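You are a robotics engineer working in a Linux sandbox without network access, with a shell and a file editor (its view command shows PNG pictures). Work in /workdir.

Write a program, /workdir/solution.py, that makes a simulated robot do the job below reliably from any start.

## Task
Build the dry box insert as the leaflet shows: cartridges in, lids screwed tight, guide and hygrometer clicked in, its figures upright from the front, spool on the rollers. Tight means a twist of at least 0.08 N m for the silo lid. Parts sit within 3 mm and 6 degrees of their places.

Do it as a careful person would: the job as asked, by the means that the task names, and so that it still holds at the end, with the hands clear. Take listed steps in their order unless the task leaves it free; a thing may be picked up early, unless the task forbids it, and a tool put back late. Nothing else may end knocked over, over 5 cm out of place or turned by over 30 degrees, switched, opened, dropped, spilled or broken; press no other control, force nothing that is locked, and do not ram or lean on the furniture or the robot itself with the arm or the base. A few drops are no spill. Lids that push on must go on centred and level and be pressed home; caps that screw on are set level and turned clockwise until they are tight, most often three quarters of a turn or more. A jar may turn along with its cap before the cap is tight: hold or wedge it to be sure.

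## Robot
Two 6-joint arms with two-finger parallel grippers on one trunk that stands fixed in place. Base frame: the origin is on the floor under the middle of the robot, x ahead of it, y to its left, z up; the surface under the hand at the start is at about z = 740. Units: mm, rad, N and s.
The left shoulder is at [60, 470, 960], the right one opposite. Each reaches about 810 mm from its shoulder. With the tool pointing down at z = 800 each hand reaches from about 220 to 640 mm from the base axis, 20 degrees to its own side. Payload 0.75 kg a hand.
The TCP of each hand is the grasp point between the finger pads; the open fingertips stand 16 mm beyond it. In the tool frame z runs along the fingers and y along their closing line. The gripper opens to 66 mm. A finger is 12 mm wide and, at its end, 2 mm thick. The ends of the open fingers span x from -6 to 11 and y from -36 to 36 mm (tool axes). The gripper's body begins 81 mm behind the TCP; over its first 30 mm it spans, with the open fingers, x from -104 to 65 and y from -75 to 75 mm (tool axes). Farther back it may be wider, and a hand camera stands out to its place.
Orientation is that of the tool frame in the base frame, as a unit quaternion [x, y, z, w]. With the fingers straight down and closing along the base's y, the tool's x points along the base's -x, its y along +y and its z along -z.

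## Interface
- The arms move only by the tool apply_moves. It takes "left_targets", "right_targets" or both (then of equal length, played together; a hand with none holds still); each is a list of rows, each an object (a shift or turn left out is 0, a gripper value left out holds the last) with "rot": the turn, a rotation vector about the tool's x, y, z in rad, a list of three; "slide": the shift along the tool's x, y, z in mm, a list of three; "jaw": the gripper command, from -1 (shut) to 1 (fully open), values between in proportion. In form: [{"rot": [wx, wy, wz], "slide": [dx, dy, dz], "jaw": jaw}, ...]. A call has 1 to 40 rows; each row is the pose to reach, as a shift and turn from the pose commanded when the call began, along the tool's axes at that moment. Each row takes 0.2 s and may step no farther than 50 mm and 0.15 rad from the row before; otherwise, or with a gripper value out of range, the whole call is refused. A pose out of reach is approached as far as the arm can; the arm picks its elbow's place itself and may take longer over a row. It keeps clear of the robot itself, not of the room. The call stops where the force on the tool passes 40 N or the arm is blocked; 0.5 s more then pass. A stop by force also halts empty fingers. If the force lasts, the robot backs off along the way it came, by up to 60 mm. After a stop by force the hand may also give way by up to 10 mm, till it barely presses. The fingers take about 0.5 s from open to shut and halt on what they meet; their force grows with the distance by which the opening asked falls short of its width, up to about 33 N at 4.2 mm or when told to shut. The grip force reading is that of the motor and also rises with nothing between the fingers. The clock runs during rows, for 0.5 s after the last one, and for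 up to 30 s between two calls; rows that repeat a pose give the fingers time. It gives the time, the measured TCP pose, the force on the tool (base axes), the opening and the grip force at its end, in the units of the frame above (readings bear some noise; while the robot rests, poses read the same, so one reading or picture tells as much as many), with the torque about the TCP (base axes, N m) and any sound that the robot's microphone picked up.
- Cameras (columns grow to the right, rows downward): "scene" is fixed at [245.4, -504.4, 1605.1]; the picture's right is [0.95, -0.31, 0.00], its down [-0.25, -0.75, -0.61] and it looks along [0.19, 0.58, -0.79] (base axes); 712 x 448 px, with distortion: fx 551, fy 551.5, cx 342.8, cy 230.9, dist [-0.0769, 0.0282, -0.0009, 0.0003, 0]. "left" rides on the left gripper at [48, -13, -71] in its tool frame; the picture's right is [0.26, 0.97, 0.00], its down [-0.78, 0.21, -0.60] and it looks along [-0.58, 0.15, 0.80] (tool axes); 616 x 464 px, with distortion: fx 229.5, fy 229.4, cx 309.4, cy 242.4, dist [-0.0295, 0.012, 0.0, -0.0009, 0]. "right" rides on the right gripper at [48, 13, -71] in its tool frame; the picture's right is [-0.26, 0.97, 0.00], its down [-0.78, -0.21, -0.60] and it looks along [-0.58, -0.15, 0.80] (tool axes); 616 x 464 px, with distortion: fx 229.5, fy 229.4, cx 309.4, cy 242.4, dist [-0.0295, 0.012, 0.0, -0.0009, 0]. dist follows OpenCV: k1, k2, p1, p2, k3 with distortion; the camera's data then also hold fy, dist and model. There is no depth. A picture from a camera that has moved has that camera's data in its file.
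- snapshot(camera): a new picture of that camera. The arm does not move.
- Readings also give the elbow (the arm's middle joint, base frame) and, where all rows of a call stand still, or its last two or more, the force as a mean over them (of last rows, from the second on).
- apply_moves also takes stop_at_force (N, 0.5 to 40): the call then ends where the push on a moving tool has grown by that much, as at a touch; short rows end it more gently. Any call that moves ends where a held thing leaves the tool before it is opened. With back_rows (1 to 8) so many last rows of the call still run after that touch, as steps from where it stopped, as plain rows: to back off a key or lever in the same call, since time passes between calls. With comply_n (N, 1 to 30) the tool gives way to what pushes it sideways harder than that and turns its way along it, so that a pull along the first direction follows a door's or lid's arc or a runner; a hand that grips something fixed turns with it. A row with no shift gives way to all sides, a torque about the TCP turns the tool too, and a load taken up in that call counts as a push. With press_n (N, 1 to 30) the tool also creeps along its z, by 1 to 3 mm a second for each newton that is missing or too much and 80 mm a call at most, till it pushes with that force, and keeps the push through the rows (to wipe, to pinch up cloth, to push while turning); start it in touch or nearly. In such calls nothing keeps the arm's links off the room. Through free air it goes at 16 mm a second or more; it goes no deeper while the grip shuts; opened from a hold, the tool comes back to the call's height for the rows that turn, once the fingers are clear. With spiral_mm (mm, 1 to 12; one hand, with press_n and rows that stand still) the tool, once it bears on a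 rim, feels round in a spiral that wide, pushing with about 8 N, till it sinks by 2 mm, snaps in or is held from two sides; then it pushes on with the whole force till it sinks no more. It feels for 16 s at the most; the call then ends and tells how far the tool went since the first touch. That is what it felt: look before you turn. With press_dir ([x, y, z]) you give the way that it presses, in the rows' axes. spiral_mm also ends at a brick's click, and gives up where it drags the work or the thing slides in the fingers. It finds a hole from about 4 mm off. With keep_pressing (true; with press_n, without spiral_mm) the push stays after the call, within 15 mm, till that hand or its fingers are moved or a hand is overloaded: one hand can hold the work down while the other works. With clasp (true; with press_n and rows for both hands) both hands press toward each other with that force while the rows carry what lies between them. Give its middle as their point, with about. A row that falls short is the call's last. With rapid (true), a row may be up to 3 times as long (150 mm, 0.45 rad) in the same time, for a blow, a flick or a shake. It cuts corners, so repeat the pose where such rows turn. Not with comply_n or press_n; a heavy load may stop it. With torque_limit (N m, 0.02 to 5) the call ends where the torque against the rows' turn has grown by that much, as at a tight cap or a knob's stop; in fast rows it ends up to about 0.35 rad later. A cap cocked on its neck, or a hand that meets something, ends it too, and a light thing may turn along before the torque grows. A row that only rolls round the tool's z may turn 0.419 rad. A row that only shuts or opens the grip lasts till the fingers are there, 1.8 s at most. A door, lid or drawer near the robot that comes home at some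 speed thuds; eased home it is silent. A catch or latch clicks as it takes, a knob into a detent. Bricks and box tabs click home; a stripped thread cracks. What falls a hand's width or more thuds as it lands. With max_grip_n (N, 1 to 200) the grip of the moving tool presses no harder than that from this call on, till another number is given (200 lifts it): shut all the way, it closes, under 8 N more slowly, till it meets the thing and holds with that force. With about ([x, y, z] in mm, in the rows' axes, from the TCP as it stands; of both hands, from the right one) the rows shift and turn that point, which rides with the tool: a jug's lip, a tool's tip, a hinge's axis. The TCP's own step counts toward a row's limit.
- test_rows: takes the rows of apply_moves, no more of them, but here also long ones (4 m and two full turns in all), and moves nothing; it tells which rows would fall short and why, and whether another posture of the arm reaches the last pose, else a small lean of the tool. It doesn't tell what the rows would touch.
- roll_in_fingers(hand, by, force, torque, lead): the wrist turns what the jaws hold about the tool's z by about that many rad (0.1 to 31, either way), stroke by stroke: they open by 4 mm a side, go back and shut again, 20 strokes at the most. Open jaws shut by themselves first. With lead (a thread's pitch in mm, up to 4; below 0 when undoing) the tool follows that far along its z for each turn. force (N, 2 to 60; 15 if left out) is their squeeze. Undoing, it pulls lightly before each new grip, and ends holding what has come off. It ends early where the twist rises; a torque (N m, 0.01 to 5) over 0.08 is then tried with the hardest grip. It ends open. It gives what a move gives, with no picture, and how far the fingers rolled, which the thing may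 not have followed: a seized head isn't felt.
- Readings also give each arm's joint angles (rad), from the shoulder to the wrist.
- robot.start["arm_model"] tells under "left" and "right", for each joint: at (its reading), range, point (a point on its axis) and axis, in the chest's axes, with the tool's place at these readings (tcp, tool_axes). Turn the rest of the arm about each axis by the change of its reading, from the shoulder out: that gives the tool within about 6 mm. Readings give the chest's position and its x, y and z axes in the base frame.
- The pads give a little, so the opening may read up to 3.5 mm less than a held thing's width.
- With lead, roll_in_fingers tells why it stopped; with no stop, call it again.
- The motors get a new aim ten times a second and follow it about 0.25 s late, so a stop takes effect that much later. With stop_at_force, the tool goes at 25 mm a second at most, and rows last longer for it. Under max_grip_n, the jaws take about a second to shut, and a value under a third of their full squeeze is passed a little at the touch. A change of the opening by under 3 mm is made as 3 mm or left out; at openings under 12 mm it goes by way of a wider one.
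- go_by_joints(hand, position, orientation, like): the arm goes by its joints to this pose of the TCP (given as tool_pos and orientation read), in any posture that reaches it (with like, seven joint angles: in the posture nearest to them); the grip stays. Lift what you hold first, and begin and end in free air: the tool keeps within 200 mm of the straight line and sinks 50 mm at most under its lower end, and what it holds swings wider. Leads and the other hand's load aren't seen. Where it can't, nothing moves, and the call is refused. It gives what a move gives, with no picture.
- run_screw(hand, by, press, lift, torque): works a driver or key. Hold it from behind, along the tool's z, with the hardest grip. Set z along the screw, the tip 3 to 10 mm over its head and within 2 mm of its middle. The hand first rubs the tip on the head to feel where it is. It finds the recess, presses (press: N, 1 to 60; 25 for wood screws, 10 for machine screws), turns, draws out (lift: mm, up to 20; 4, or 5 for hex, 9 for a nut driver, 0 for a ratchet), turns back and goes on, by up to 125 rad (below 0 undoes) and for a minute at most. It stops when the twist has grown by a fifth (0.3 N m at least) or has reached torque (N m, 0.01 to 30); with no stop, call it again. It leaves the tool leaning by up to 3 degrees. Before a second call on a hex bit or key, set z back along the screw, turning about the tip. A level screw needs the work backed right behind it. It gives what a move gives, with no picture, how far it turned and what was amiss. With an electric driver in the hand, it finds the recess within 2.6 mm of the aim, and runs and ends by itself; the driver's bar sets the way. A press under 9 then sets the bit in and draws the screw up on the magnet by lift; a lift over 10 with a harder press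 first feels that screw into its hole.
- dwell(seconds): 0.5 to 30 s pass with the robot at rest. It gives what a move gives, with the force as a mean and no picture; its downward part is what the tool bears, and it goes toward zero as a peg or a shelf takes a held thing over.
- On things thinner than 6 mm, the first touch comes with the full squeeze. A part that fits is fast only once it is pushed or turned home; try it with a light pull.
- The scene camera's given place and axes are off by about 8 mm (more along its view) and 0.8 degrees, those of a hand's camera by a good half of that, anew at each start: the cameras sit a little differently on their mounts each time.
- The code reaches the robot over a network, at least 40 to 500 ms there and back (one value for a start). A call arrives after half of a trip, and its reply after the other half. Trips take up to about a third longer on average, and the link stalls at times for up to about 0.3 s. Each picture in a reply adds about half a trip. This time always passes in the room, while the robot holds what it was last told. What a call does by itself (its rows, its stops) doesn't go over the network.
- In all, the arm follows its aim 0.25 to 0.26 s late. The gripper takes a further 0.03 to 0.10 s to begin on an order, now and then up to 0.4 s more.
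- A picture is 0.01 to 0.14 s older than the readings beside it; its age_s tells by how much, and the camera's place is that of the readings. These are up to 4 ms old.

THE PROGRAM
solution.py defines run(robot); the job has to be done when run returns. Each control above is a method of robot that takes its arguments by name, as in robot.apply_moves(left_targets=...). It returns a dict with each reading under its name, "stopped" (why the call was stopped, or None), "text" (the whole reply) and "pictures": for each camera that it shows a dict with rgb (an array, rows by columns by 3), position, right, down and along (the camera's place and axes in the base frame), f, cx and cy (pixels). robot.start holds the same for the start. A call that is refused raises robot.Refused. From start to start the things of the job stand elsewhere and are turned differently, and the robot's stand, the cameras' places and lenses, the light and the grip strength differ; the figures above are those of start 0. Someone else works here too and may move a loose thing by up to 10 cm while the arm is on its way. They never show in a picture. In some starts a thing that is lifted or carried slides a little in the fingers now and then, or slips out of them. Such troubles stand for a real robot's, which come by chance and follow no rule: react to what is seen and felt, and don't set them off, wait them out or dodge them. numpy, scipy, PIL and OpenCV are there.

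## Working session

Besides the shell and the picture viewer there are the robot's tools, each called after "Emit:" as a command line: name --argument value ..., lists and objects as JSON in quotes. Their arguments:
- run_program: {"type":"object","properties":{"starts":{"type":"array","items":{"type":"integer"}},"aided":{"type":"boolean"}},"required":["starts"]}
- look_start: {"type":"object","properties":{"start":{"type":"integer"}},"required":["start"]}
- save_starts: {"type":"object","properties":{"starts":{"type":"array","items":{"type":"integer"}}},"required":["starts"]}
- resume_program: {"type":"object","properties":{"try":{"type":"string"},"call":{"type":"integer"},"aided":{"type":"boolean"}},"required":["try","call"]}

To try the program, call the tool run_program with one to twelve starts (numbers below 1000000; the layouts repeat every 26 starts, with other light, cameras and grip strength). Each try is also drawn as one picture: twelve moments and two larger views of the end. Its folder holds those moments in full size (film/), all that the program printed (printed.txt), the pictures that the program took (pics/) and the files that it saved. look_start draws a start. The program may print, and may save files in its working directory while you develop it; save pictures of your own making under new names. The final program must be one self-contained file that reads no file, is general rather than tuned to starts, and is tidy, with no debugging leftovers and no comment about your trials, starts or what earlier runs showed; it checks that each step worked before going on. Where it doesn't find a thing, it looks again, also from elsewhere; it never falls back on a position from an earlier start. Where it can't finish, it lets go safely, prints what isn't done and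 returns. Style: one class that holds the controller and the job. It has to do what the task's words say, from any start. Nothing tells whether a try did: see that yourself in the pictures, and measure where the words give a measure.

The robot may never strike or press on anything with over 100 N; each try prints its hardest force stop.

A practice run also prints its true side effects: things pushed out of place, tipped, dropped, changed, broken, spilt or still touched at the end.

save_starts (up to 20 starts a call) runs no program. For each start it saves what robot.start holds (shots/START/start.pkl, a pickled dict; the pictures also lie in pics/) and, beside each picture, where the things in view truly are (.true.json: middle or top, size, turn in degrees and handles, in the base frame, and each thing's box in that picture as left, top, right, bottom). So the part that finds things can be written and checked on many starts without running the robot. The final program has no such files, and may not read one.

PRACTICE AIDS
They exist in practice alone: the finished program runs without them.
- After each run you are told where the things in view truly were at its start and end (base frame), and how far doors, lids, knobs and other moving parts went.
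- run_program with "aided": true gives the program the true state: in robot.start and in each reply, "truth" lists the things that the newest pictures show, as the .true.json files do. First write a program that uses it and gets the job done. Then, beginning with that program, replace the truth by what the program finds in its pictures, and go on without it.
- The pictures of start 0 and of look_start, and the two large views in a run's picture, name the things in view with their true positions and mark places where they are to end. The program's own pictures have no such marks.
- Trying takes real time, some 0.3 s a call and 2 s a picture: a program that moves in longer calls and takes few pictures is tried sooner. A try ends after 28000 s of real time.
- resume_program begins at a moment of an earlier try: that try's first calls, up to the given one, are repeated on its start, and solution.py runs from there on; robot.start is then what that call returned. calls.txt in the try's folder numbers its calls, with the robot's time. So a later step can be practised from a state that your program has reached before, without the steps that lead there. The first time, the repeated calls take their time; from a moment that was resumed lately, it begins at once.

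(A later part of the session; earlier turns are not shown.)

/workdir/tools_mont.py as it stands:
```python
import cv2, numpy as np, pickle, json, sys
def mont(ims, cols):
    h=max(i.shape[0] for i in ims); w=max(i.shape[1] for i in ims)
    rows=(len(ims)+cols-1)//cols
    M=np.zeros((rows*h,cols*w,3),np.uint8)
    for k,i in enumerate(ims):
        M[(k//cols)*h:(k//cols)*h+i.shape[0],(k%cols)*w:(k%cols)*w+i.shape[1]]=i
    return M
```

View /workdir/v/a.png

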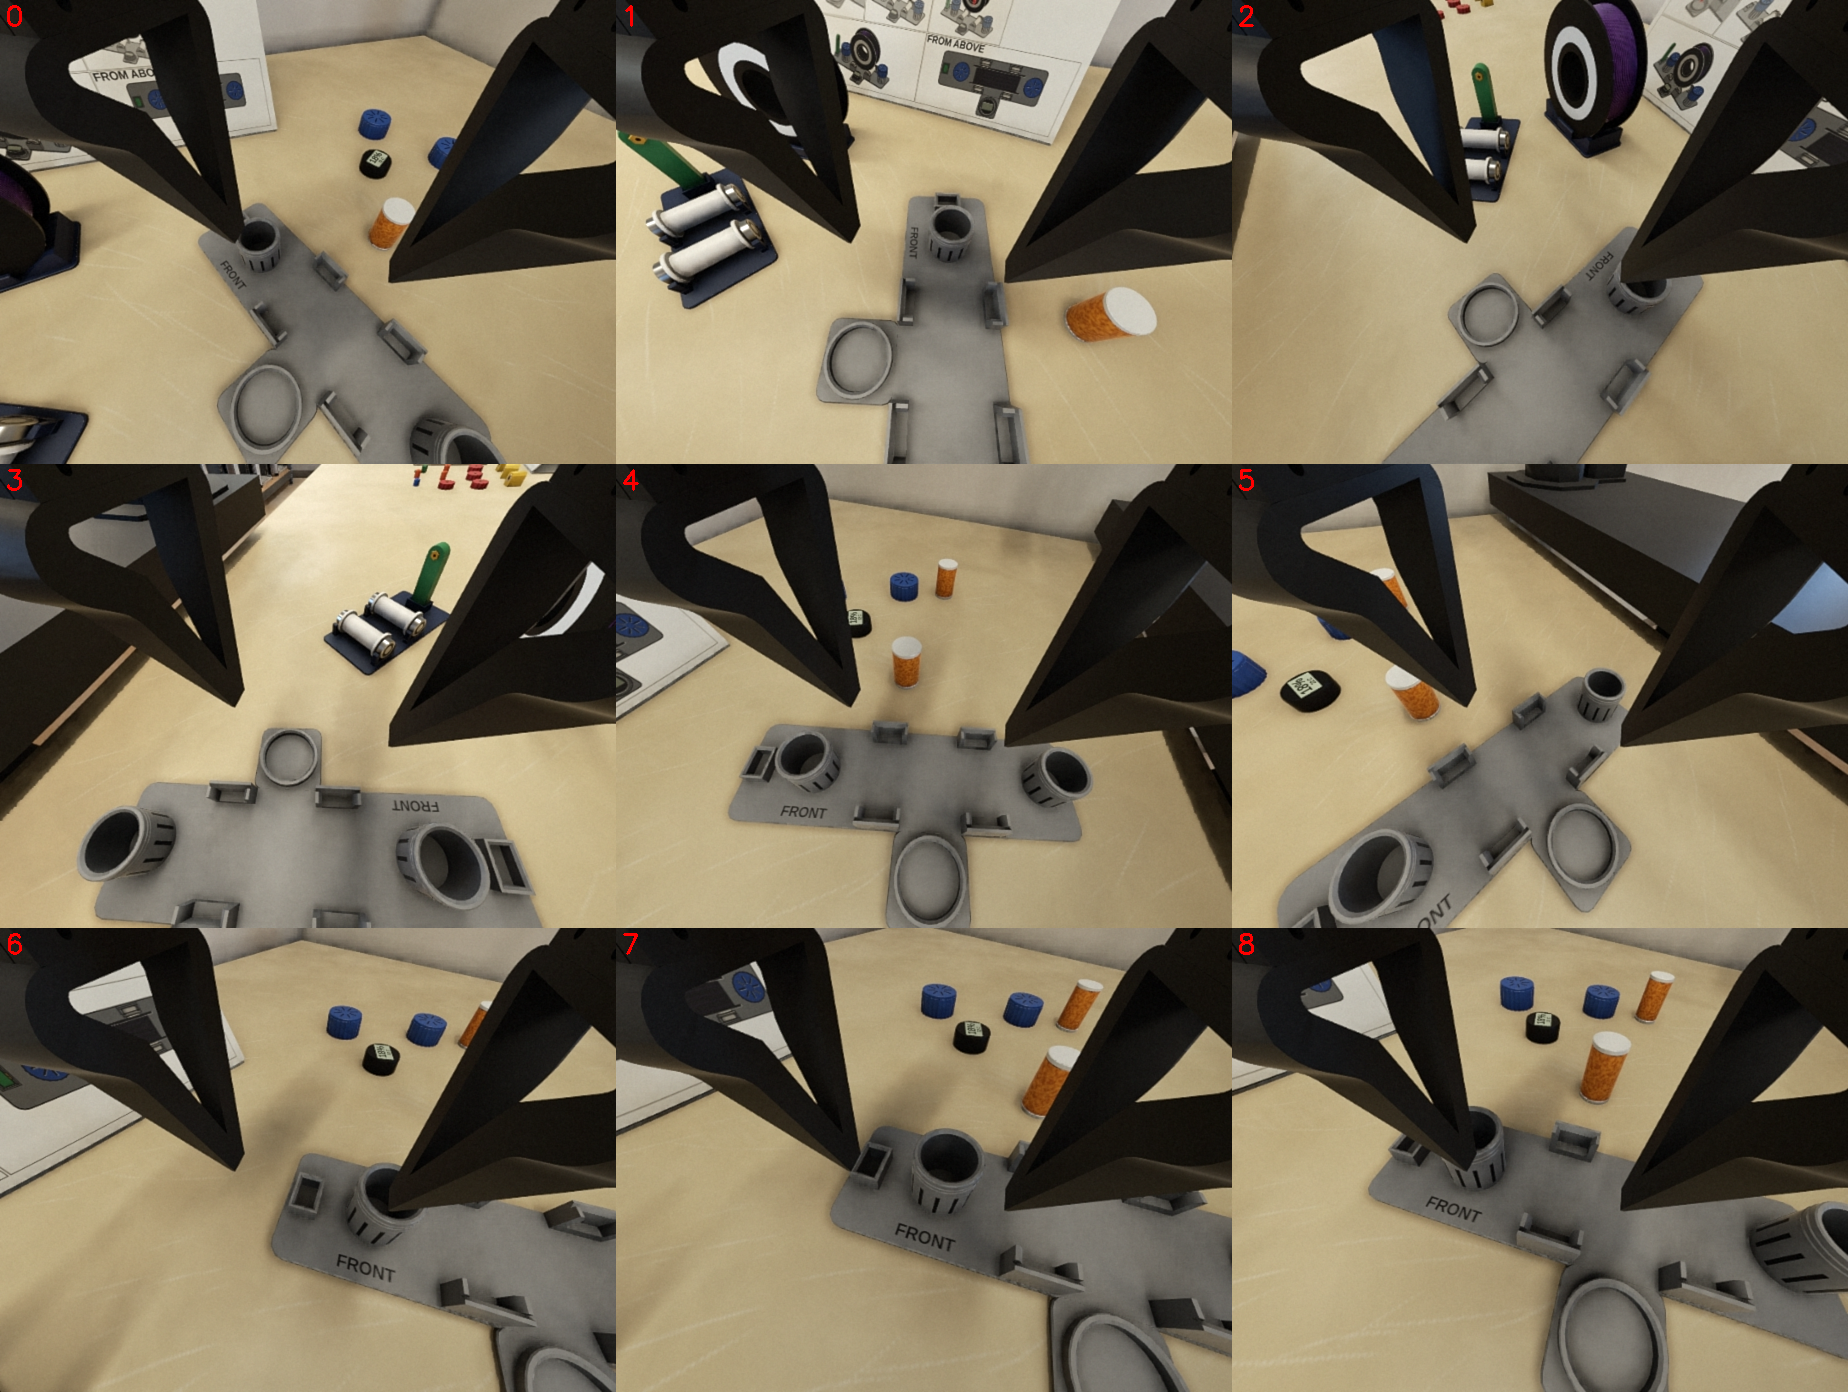

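View /workdir/v/b.png

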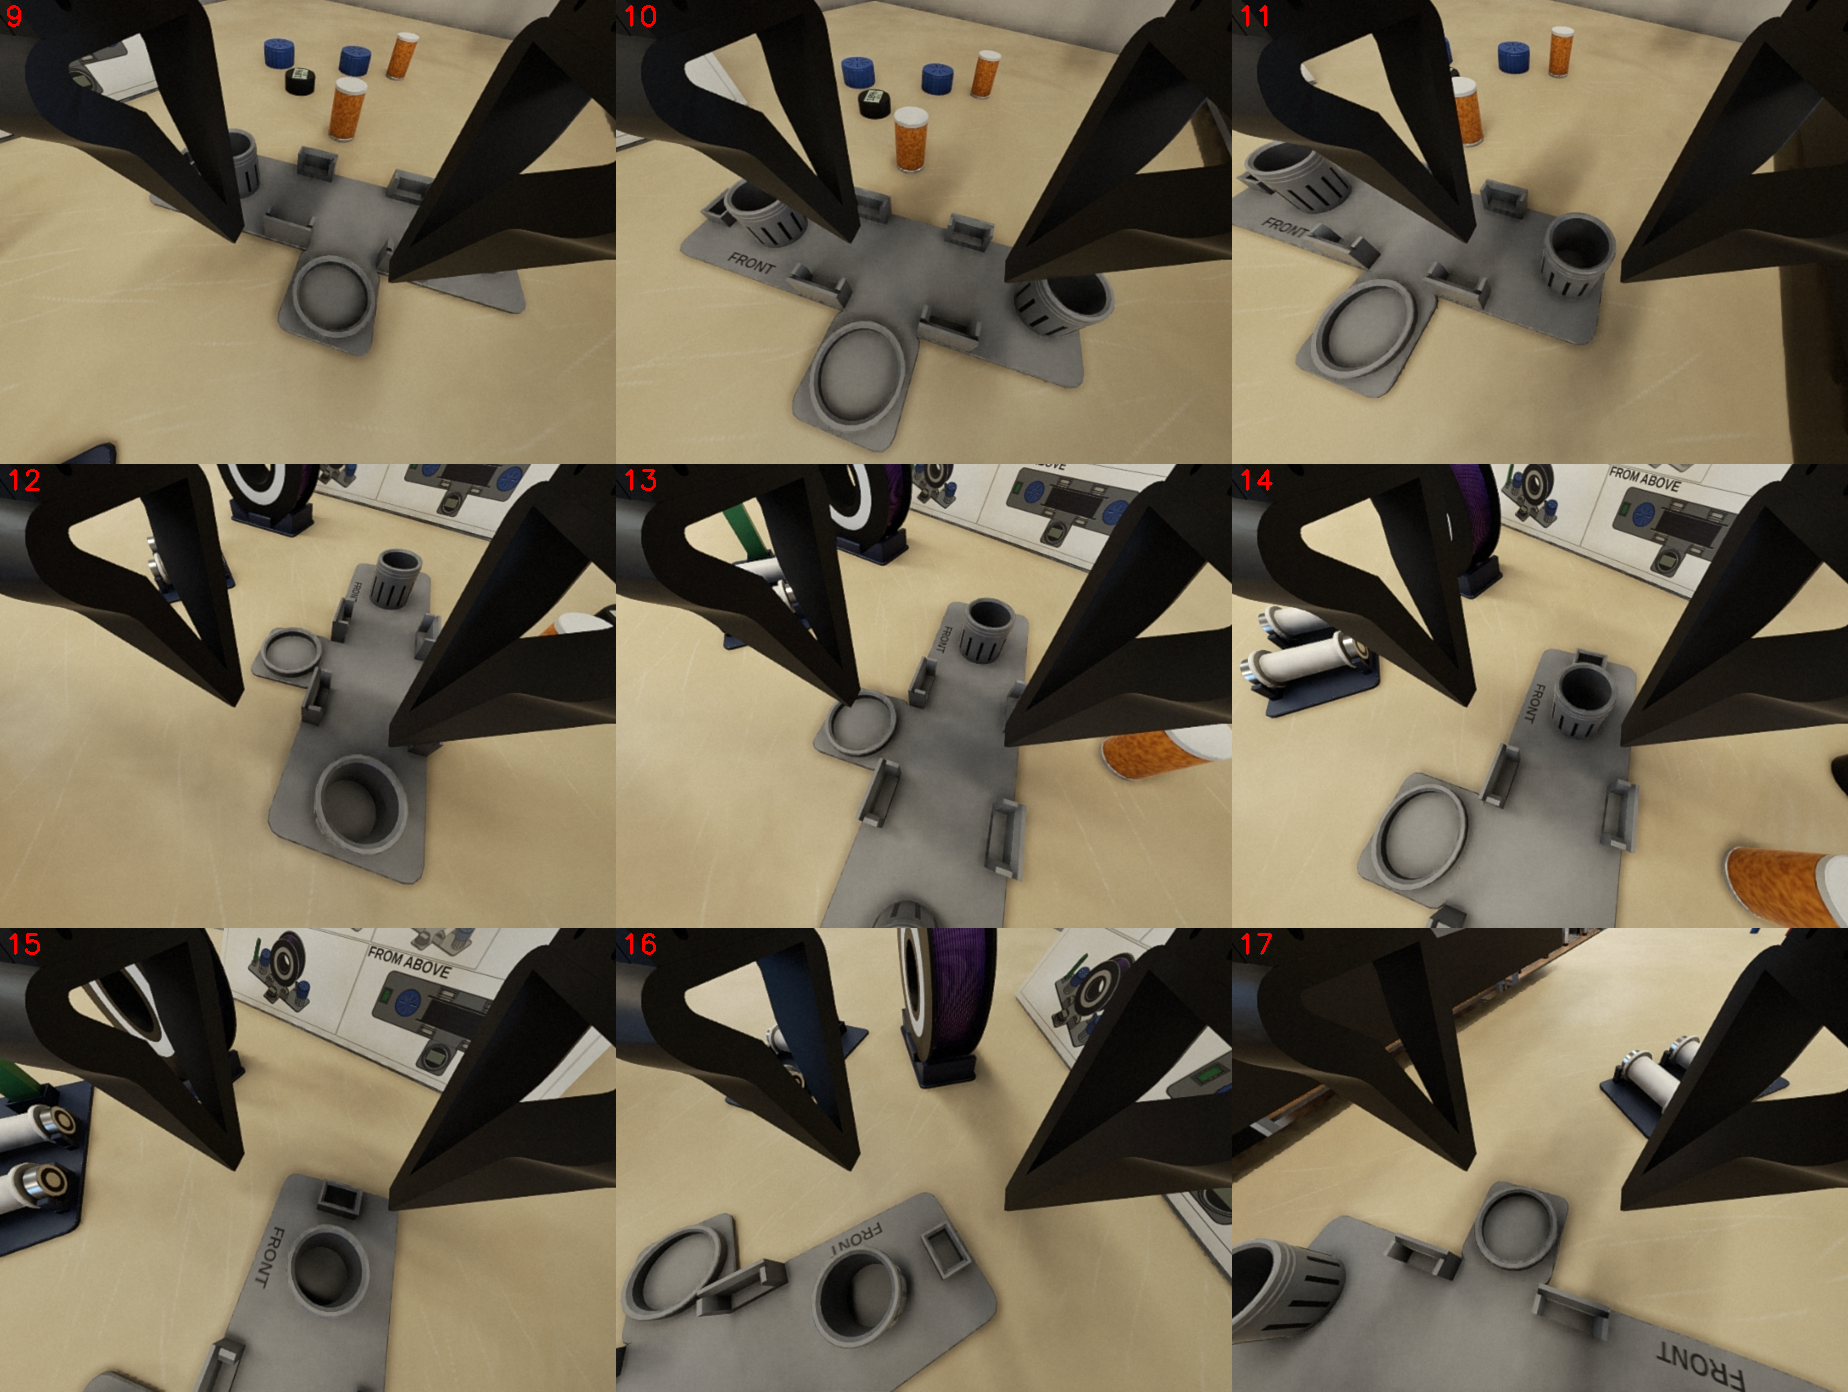

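View /workdir/v/c.png

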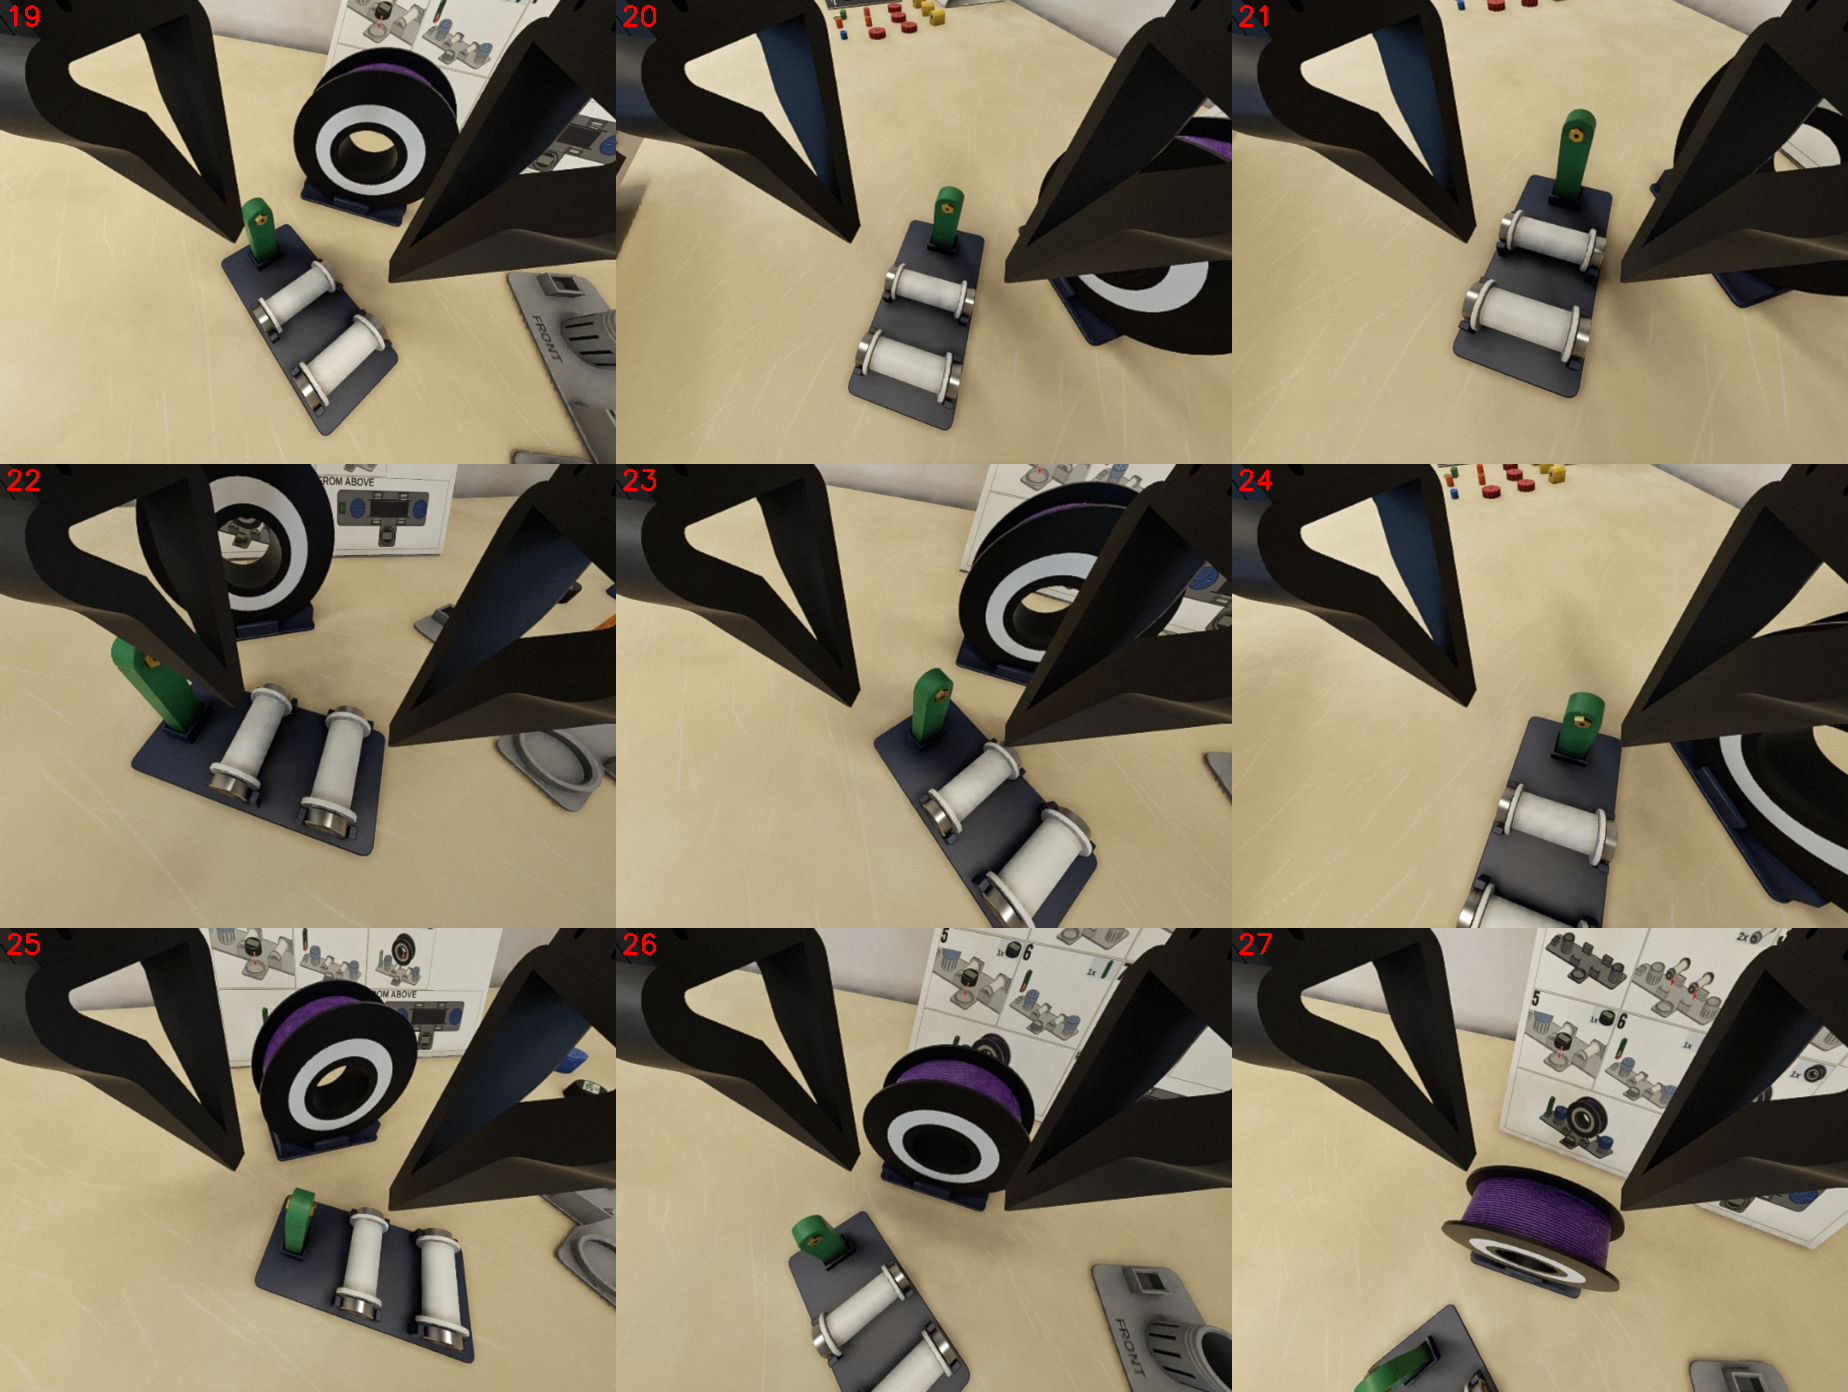

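View /workdir/v/d.png

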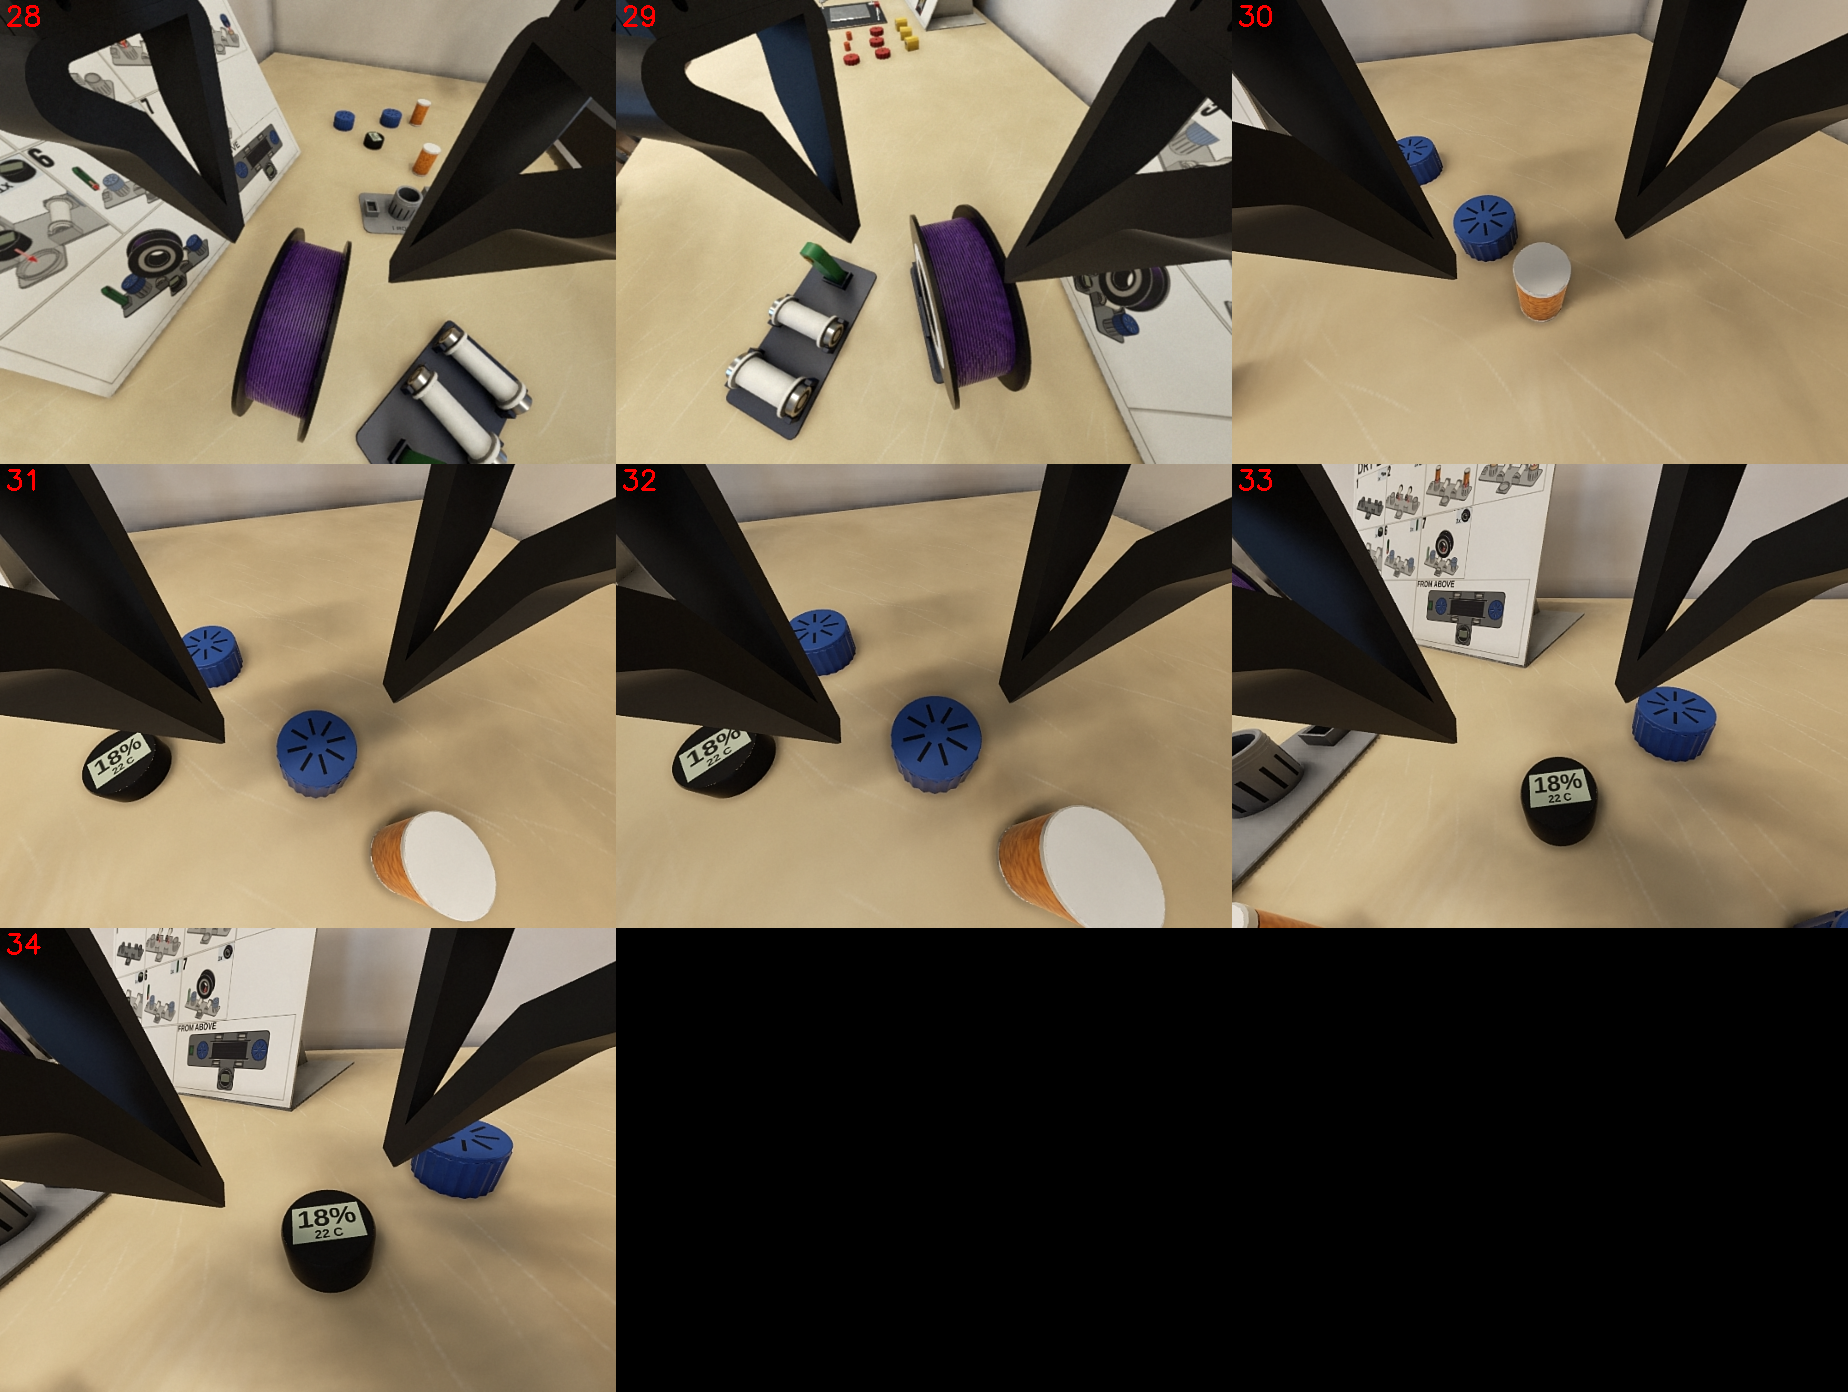

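```bash
cd /workdir
cat > kin.py <<'E'
import numpy as np
from scipy.spatial.transform import Rotation as Rot
def rv(v): return Rot.from_rotvec(np.asarray(v,float)).as_matrix()
def logR(R): return Rot.from_matrix(R).as_rotvec()
J=[0,1,3,4,5,6]
class Arm:
    def __init__(s,m,chest):
        s.at=np.array(m['at'])[J]; s.pt=np.array(m['point'])[J]+chest; s.ax=np.array(m['axis'])[J]; s.ax/=np.linalg.norm(s.ax,axis=1)[:,None]
        s.tcp=np.array(m['tcp'])+chest; U,_,V=np.linalg.svd(np.array(m['tool_axes']).T); s.R0=U@V; s.rng=np.array(m['range'])[J]
    def fk(s,q,full=False):
        R=np.eye(3); t=np.zeros(3); P=[];A=[]
        for i in range(6):
            P.append(R@s.pt[i]+t); A.append(R@s.ax[i])
            r=rv(s.ax[i]*(q[i]-s.at[i])); t=t+R@(s.pt[i]-r@s.pt[i]); R=R@r
        p=R@s.tcp+t; Rt=R@s.R0
        if full:
            P=np.array(P);A=np.array(A)
            return p,Rt,np.vstack([np.cross(A,p-P).T,A.T]),P,A
        return p,Rt
    def ik(s,p,R,q):
        q=np.array(q,float)
        for _ in range(50):
            a,B,Jc,_,_=s.fk(q,True); e=np.r_[p-a,logR(R@B.T)*200]; Jc=Jc*np.r_[1,1,1,200,200,200][:,None]
            if np.abs(e).max()<1e-3: break
            q+=np.linalg.solve(Jc.T@Jc+np.eye(6)*1,Jc.T@e)
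        return q
E
python3 -c "
from kin import *
import pickle,re
np.set_printoptions(precision=2,suppress=True,linewidth=200)
st=pickle.load(open('shots/13/start.pkl','rb')); L=pickle.load(open('runs/005_start13/log.pkl','rb'))
print(st['arm_model']['left'])
arms={h:Arm(st['arm_model'][h],np.array([0,0,960.])) for h in ('left','right')}
for l in L[:35]:
    h=l['cam']; r=l['read']; q=np.array(r[h+'_joint angles'])[J]; p,R=arms[h].fk(q)
    Rm=Rot.from_quat(r[h+'_orientation']).as_matrix(); pm=np.array(r[h+'_tool_pos'])
    pic=l['pic']; Rc=np.array([pic['right'],pic['down'],pic['along']]).T
    print(q,p-pm,np.degrees(logR(R@Rm.T)),Rm.T@(pic['position']-pm),np.degrees(logR(Rm.T@Rc)))
"

```

```text
{'at': [0.63879, 0.23963, 0.0, 1.48842, 0.00157, 1.43169, 0.636], 'range': [[-3.05433, 3.05433], [-1.81514, 1.22173], [0.0, 0.0], [0.03491, 3.10669], [-3.05433, 3.05433], [-1.8326, 2.19911], [-3.05433, 3.05433]], 'point': [[60.0, 470.0, -48.0], [60.0, 470.0, 0.0], [60.0, 470.0, 0.0], [163.6, 393.1, 277.3], [322.2, 275.3, 246.0], [401.5, 216.4, 230.3], [399.8, 217.4, 125.6]], 'axis': [[0.0, 0.0, -1.0], [0.5962, 0.8028, 0.0], [0.0, 0.0, 0.0], [0.5962, 0.8028, 0.0], [-0.7929, 0.5888, 0.1566], [0.596, 0.803, -0.0015], [0.0155, -0.0096, 0.9998]], 'slides': [False, False, False, False, False, False, False], 'tcp': [398.5, 218.3, 30.6], 'tool_axes': [[-0.9999, 0.0017, 0.0147], [0.0018, 1.0, 0.0096], [-0.0147, 0.0096, -0.9998]]}
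[0.79 0.7  1.09 0.   1.35 0.01] [-0.25 -0.31 -0.11] [ 0.06 -0.   -0.01] [ 47.9 -12.8 -71.4] [-31.16 -23.89  72.86]
[ 0.76  0.71  1.13 -0.    1.32  0.75] [-0.03 -0.01  0.4 ] [-0.03  0.08 -0.05] [ 48.47 -12.54 -71.93] [-31.22 -23.97  72.53]
[ 0.74  0.64  1.25 -0.    1.27  1.52] [ 0.04 -0.02  0.01] [ 0.01 -0.04 -0.11] [ 48.32 -12.22 -71.51] [-31.2  -24.09  72.52]
[ 0.75  0.57  1.36 -0.    1.22  2.33] [ 0.16 -0.14  0.38] [ 0.    0.   -0.03] [ 48.23 -12.46 -71.46] [-31.19 -24.11  72.45]
[ 0.82  0.68  1.15 -0.    1.32 -0.74] [ 0.27 -0.11  0.62] [-0.03 -0.07  0.01] [ 48.08 -13.03 -71.76] [-31.2  -23.9   72.51]
[ 0.84  0.65  1.24 -0.    1.27 -1.51] [-0.4  -0.64  0.16] [-0.06  0.08 -0.08] [ 47.74 -12.85 -71.67] [-31.07 -24.03  72.48]
[ 0.62  1.06  0.61 -0.    1.48 -0.72] [ 0.08 -0.2   0.33] [ 0.05 -0.05 -0.09] [ 47.88 -13.08 -71.72] [-31.19 -23.86  72.56]
[ 0.66  0.95  0.87 -0.    1.34 -0.67] [ 0.03  0.55 -0.79] [ 0.12  0.03 -0.05] [ 48.17 -13.06 -71.83] [-31.16 -23.86  72.57]
[ 0.74  0.81  1.14 -0.    1.21 -0.59] [-0.06 -0.12 -0.03] [-0.05  0.   -0.02] [ 48.55 -13.51 -71.33] [-31.13 -23.96  72.44]
[ 0.75  0.61  1.51 -0.    1.04 -0.58] [ 0.03 -0.46  0.18] [ 0.06 -0.   -0.07] [ 47.95 -12.94 -71.65] [-31.13 -23.84  72.52]
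[ 0.86  0.67  1.37 -0.    1.1  -0.47] [ 0.34  0.26 -0.1 ] [ 0.06 -0.09 -0.02] [ 48.16 -12.89 -71.71] [-31.24 -23.87  72.58]
[ 0.98  0.62  1.5  -0.    1.04 -0.35] [ 0.41  0.01 -0.23] [-0.07  0.05  0.11] [ 48.21 -13.07 -71.49] [-31.16 -23.93  72.43]
[ 0.96  0.6   1.54 -0.01  1.02  1.21] [ 0.52  0.34 -0.06] [-0.03 -0.03  0.08] [ 48.39 -12.62 -71.66] [-31.26 -24.08  72.51]
[ 0.84  0.68  1.35 -0.01  1.11  1.1 ] [ 0.04 -0.36 -0.08] [-0.01  0.01  0.05] [ 48.26 -12.72 -71.56] [-31.27 -24.02  72.47]
[ 0.73  0.81  1.1  -0.01  1.24  0.98] [-0.13  0.44 -0.55] [-0.01 -0.01  0.08] [ 48.41 -12.63 -71.61] [-31.24 -24.08  72.37]
[ 0.64  1.    0.72 -0.    1.42  0.89] [-0.11 -0.58  0.15] [-0.04  0.    0.04] [ 48.65 -12.84 -71.87] [-31.28 -23.99  72.44]
[0.6  1.06 0.62 0.   1.47 1.64] [0.23 0.22 0.78] [-0.05  0.02  0.05] [ 48.4  -12.47 -72.04] [-31.2  -24.06  72.46]
[0.74 0.58 1.56 0.   1.01 2.55] [-0.39  0.03  0.08] [ 0.02  0.06 -0.05] [ 47.91 -12.51 -71.38] [-31.15 -24.08  72.46]
[ 0.79  0.68  1.34 -0.    1.12  2.6 ] [ 0.12  0.67 -0.34] [ 0.12 -0.04  0.01] [ 48.06 -12.5  -71.41] [-31.1  -24.15  72.42]
[0.32 0.34 1.74 0.   1.07 0.32] [ 0.38  0.27 -0.13] [ 0.03  0.03 -0.01] [ 48.39 -12.86 -71.45] [-31.23 -23.95  72.54]
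[0.32 0.34 1.74 0.01 1.07 1.25] [-0.27  0.42 -0.04] [0.   0.02 0.1 ] [ 48.31 -12.1  -71.62] [-31.17 -24.08  72.4 ]
[0.38 0.4  1.83 0.01 0.9  1.31] [ 0.04  0.22 -0.22] [-0.06  0.07 -0.02] [ 47.87 -12.43 -71.37] [-31.17 -24.02  72.47]
[ 0.38  0.41  1.83  0.01  0.9  -0.26] [ 0.02  0.08 -0.42] [ 0.05  0.05 -0.02] [ 48.37 -12.99 -71.52] [-31.3  -23.86  72.57]
[0.2  0.38 1.77 0.01 1.02 0.19] [ 0.04 -0.13  0.24] [-0.04  0.04  0.04] [ 48.25 -12.93 -71.44] [-31.22 -23.96  72.43]
[0.2  0.38 1.76 0.01 1.02 1.12] [-0.43  0.46 -0.61] [0.09 0.17 0.04] [ 48.25 -12.4  -71.72] [-31.3  -24.08  72.45]
[ 0.19  0.4   1.66  0.01  1.08 -0.45] [-0.19  0.01 -0.2 ] [0.02 0.09 0.13] [ 48.07 -13.13 -71.62] [-31.23 -23.88  72.47]
[0.31 0.51 1.38 0.01 1.26 0.3 ] [ 0.03  0.09 -0.4 ] [ 0.07 -0.01  0.02] [ 48.4  -12.88 -71.56] [-31.31 -24.    72.45]
[0.26 0.84 0.66 0.01 1.65 0.27] [-0.1   0.15  0.05] [ 0.04  0.13 -0.04] [ 48.31 -12.73 -71.63] [-31.21 -23.91  72.57]
[ 0.27  0.84  0.66  0.01  1.65 -1.3 ] [-0.36 -0.35 -0.38] [-0.07  0.14 -0.05] [ 48.09 -12.97 -71.64] [-31.17 -23.99  72.53]
[0.27 0.74 0.88 0.01 1.55 1.32] [ 0.08  0.26 -0.13] [-0.05  0.03 -0.05] [ 48.23 -12.5  -71.96] [-31.12 -24.12  72.48]
[0.55 0.56 1.5  0.01 1.08 0.54] [-0.05 -0.26 -0.07] [-0.08  0.06 -0.02] [ 48.76  12.46 -69.91] [-25.76 -33.35 100.88]
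[0.53 0.81 1.07 0.01 1.26 0.53] [0.06 0.15 0.65] [ 0.02 -0.14  0.13] [ 48.87  12.16 -69.71] [-25.89 -33.33 100.82]
[0.53 0.84 1.08 0.01 1.22 0.52] [ 0.15 -0.08 -0.31] [-0.1   0.    0.05] [ 48.62  12.14 -69.66] [-25.77 -33.37 100.86]
[ 0.65  0.9   0.94  0.03  0.96 -0.06] [-0.02  0.03 -0.55] [ 0.03  0.04 -0.02] [ 49.02  13.05 -69.92] [-25.81 -33.43 100.93]
[ 0.65  0.96  0.94  0.03  0.89 -0.06] [-0.17 -0.24 -0.26] [-0.01  0.14 -0.03] [ 49.36  12.86 -70.05] [-25.71 -33.4  100.91]
```

```bash
cd /workdir; python3 -c "
from kin import *
from tools_mont import *
np.set_printoptions(precision=2,suppress=True,linewidth=200)
acc={}
for s in range(26):
    r=pickle.load(open(f'shots/{s}/start.pkl','rb')); o=[]
    for h in ('left','right'):
        Rm=Rot.from_quat(r[h+'_orientation']).as_matrix(); pm=np.array(r[h+'_tool_pos'])
        pic=r['pictures'][h]; Rc=np.array([pic['right'],pic['down'],pic['along']]).T
        o+=[Rm.T@(pic['position']-pm),np.degrees(logR(Rm.T@Rc)),[pic['f'],pic['cx'],pic['cy']],pic['dist'][:2]]
        acc.setdefault(h,[]).append(pic['rgb'][...,::-1].astype(float))
    if s<8: print(s,*o)
cv2.imwrite('v/a.png',mont([cv2.resize(cv2.rotate((255*(np.mean(acc[h],0)/255)**0.6).astype(np.uint8),cv2.ROTATE_180),None,fx=1.5,fy=1.5) for h in acc],2))
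"

```

```text
0 [ 48.17 -12.69 -71.6 ] [-31.05 -24.    72.42] [229.5, 309.4, 242.4] [-0.03  0.01] [ 48.38  11.89 -69.94] [-25.64 -33.44 100.72] [229.5, 309.4, 242.4] [-0.03  0.01]
1 [ 48.1  -12.34 -71.62] [-31.26 -23.91  72.34] [229.5, 309.4, 242.4] [-0.03  0.01] [ 48.81  13.09 -69.85] [-25.68 -33.33 100.82] [229.5, 309.4, 242.4] [-0.03  0.01]
2 [ 47.81 -12.67 -71.71] [-31.16 -24.    72.34] [229.5, 309.4, 242.4] [-0.03  0.01] [ 47.28  13.32 -69.4 ] [-25.68 -33.38 100.8 ] [229.5, 309.4, 242.4] [-0.03  0.01]
3 [ 47.9  -12.32 -71.97] [-31.12 -23.94  72.41] [229.5, 309.4, 242.4] [-0.03  0.01] [ 49.02  13.28 -69.2 ] [-25.76 -33.38 100.84] [229.5, 309.4, 242.4] [-0.03  0.01]
4 [ 47.52 -12.39 -71.4 ] [-31.1  -24.    72.37] [229.5, 309.4, 242.4] [-0.03  0.01] [ 46.98  12.94 -69.98] [-25.6  -33.33 100.87] [229.5, 309.4, 242.4] [-0.03  0.01]
5 [ 47.85 -13.08 -71.6 ] [-31.05 -23.86  72.4 ] [229.5, 309.4, 242.4] [-0.03  0.01] [ 47.64  12.08 -69.71] [-25.62 -33.3  100.8 ] [229.5, 309.4, 242.4] [-0.03  0.01]
6 [ 48.63 -12.99 -71.3 ] [-31.24 -24.01  72.35] [229.5, 309.4, 242.4] [-0.03  0.01] [ 47.99  12.18 -69.61] [-25.75 -33.43 100.76] [229.5, 309.4, 242.4] [-0.03  0.01]
7 [ 48.01 -12.77 -71.66] [-31.17 -23.86  72.29] [229.5, 309.4, 242.4] [-0.03  0.01] [ 48.65  12.33 -69.92] [-25.72 -33.18 100.8 ] [229.5, 309.4, 242.4] [-0.03  0.01]
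```

View /workdir/v/a.png

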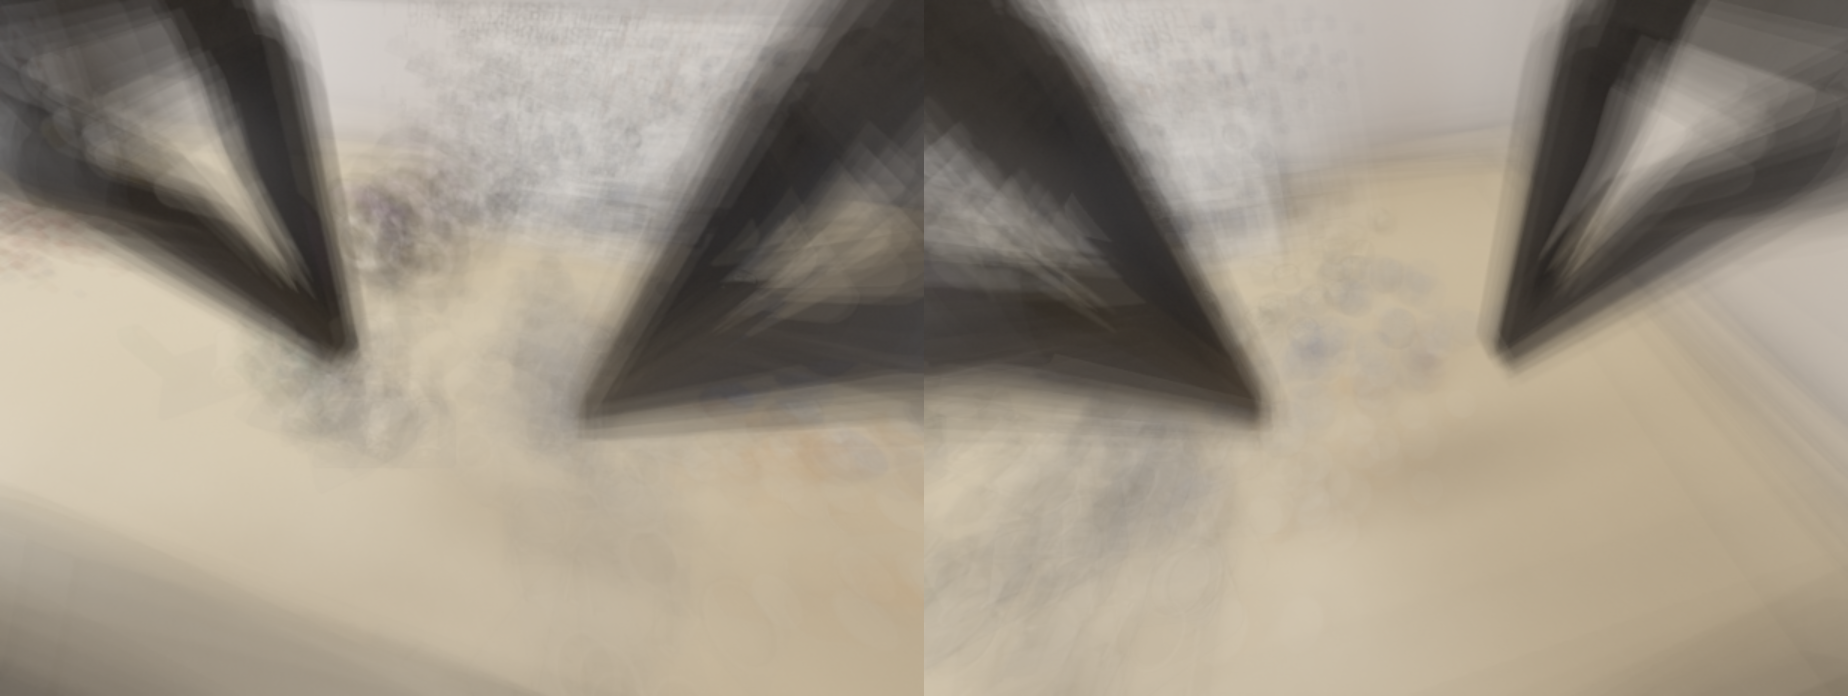

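```bash
cd /workdir; cat > vis0.py <<'E'
import numpy as np, cv2, pickle
from kin import *
from tools_mont import mont
np.set_printoptions(precision=2,suppress=True,linewidth=200)
def T(R,p):
    M=np.eye(4); M[:3,:3]=R; M[:3,3]=p; return M
def inv(M): return T(M[:3,:3].T,-M[:3,:3].T@M[:3,3])
def ap(M,P): return np.asarray(P,float)@M[:3,:3].T+M[:3,3]
def camT(pic):
    U,_,V=np.linalg.svd(np.array([pic['right'],pic['down'],pic['along']]).T); return T(U@V,pic['position'])
def proj(pic,P):
    z=np.maximum(P[...,2],1e-3); x=P[...,0]/z; y=P[...,1]/z; k1,k2,p1,p2,k3=pic['dist']; r=np.minimum(x*x+y*y,4); g=1+r*(k1+r*(k2+r*k3))
    return np.stack([pic['f']*(x*g+2*p1*x*y+p2*(r+2*x*x))+pic['cx'],pic['fy']*(y*g+p1*(r+2*y*y)+2*p2*x*y)+pic['cy']],-1)
def rays(pic,uv):
    K=np.array([[pic['f'],0,pic['cx']],[0,pic['fy'],pic['cy']],[0,0,1]])
    n=cv2.undistortPointsIter(np.asarray(uv,float).reshape(-1,1,2),K,np.array(pic['dist'],float),None,None,(3,30,1e-7)).reshape(-1,2)
    return np.c_[n,np.ones(len(n))]
def rect(pic,C,x0,x1,y0,y1,z,s=4,grid=10):
    X,Y=np.meshgrid(np.arange(x0,x1,1/s),np.arange(y1,y0,-1/s)); uv=proj(pic,ap(C,np.stack([X,Y,X*0+z],-1))).astype(np.float32)
    im=cv2.remap(np.ascontiguousarray(pic['rgb'][...,::-1]),uv[...,0],uv[...,1],cv2.INTER_CUBIC)
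    if grid:
        for x in range(int(np.ceil(x0/grid))*grid,int(x1),grid):
            for y in range(int(np.ceil(y0/grid))*grid,int(y1),grid):
                cv2.circle(im,(int((x-x0)*s),int((y1-y)*s)),2 if x%50==0 and y%50==0 else 1,(0,0,255),-1)
    return im
E
python3 -c "
from vis0 import *
L=pickle.load(open('runs/005_start13/log.pkl','rb'))
W=T(rv([0,0,np.radians(-166)]),[417,109,740])
ims=[rect(L[i]['pic'],inv(camT(L[i]['pic']))@W,-170,170,-95,85,3,3) for i in (1,3,4,18)]
cv2.imwrite('v/a.png',mont(ims,2))
"

```

```text
(no output)
```

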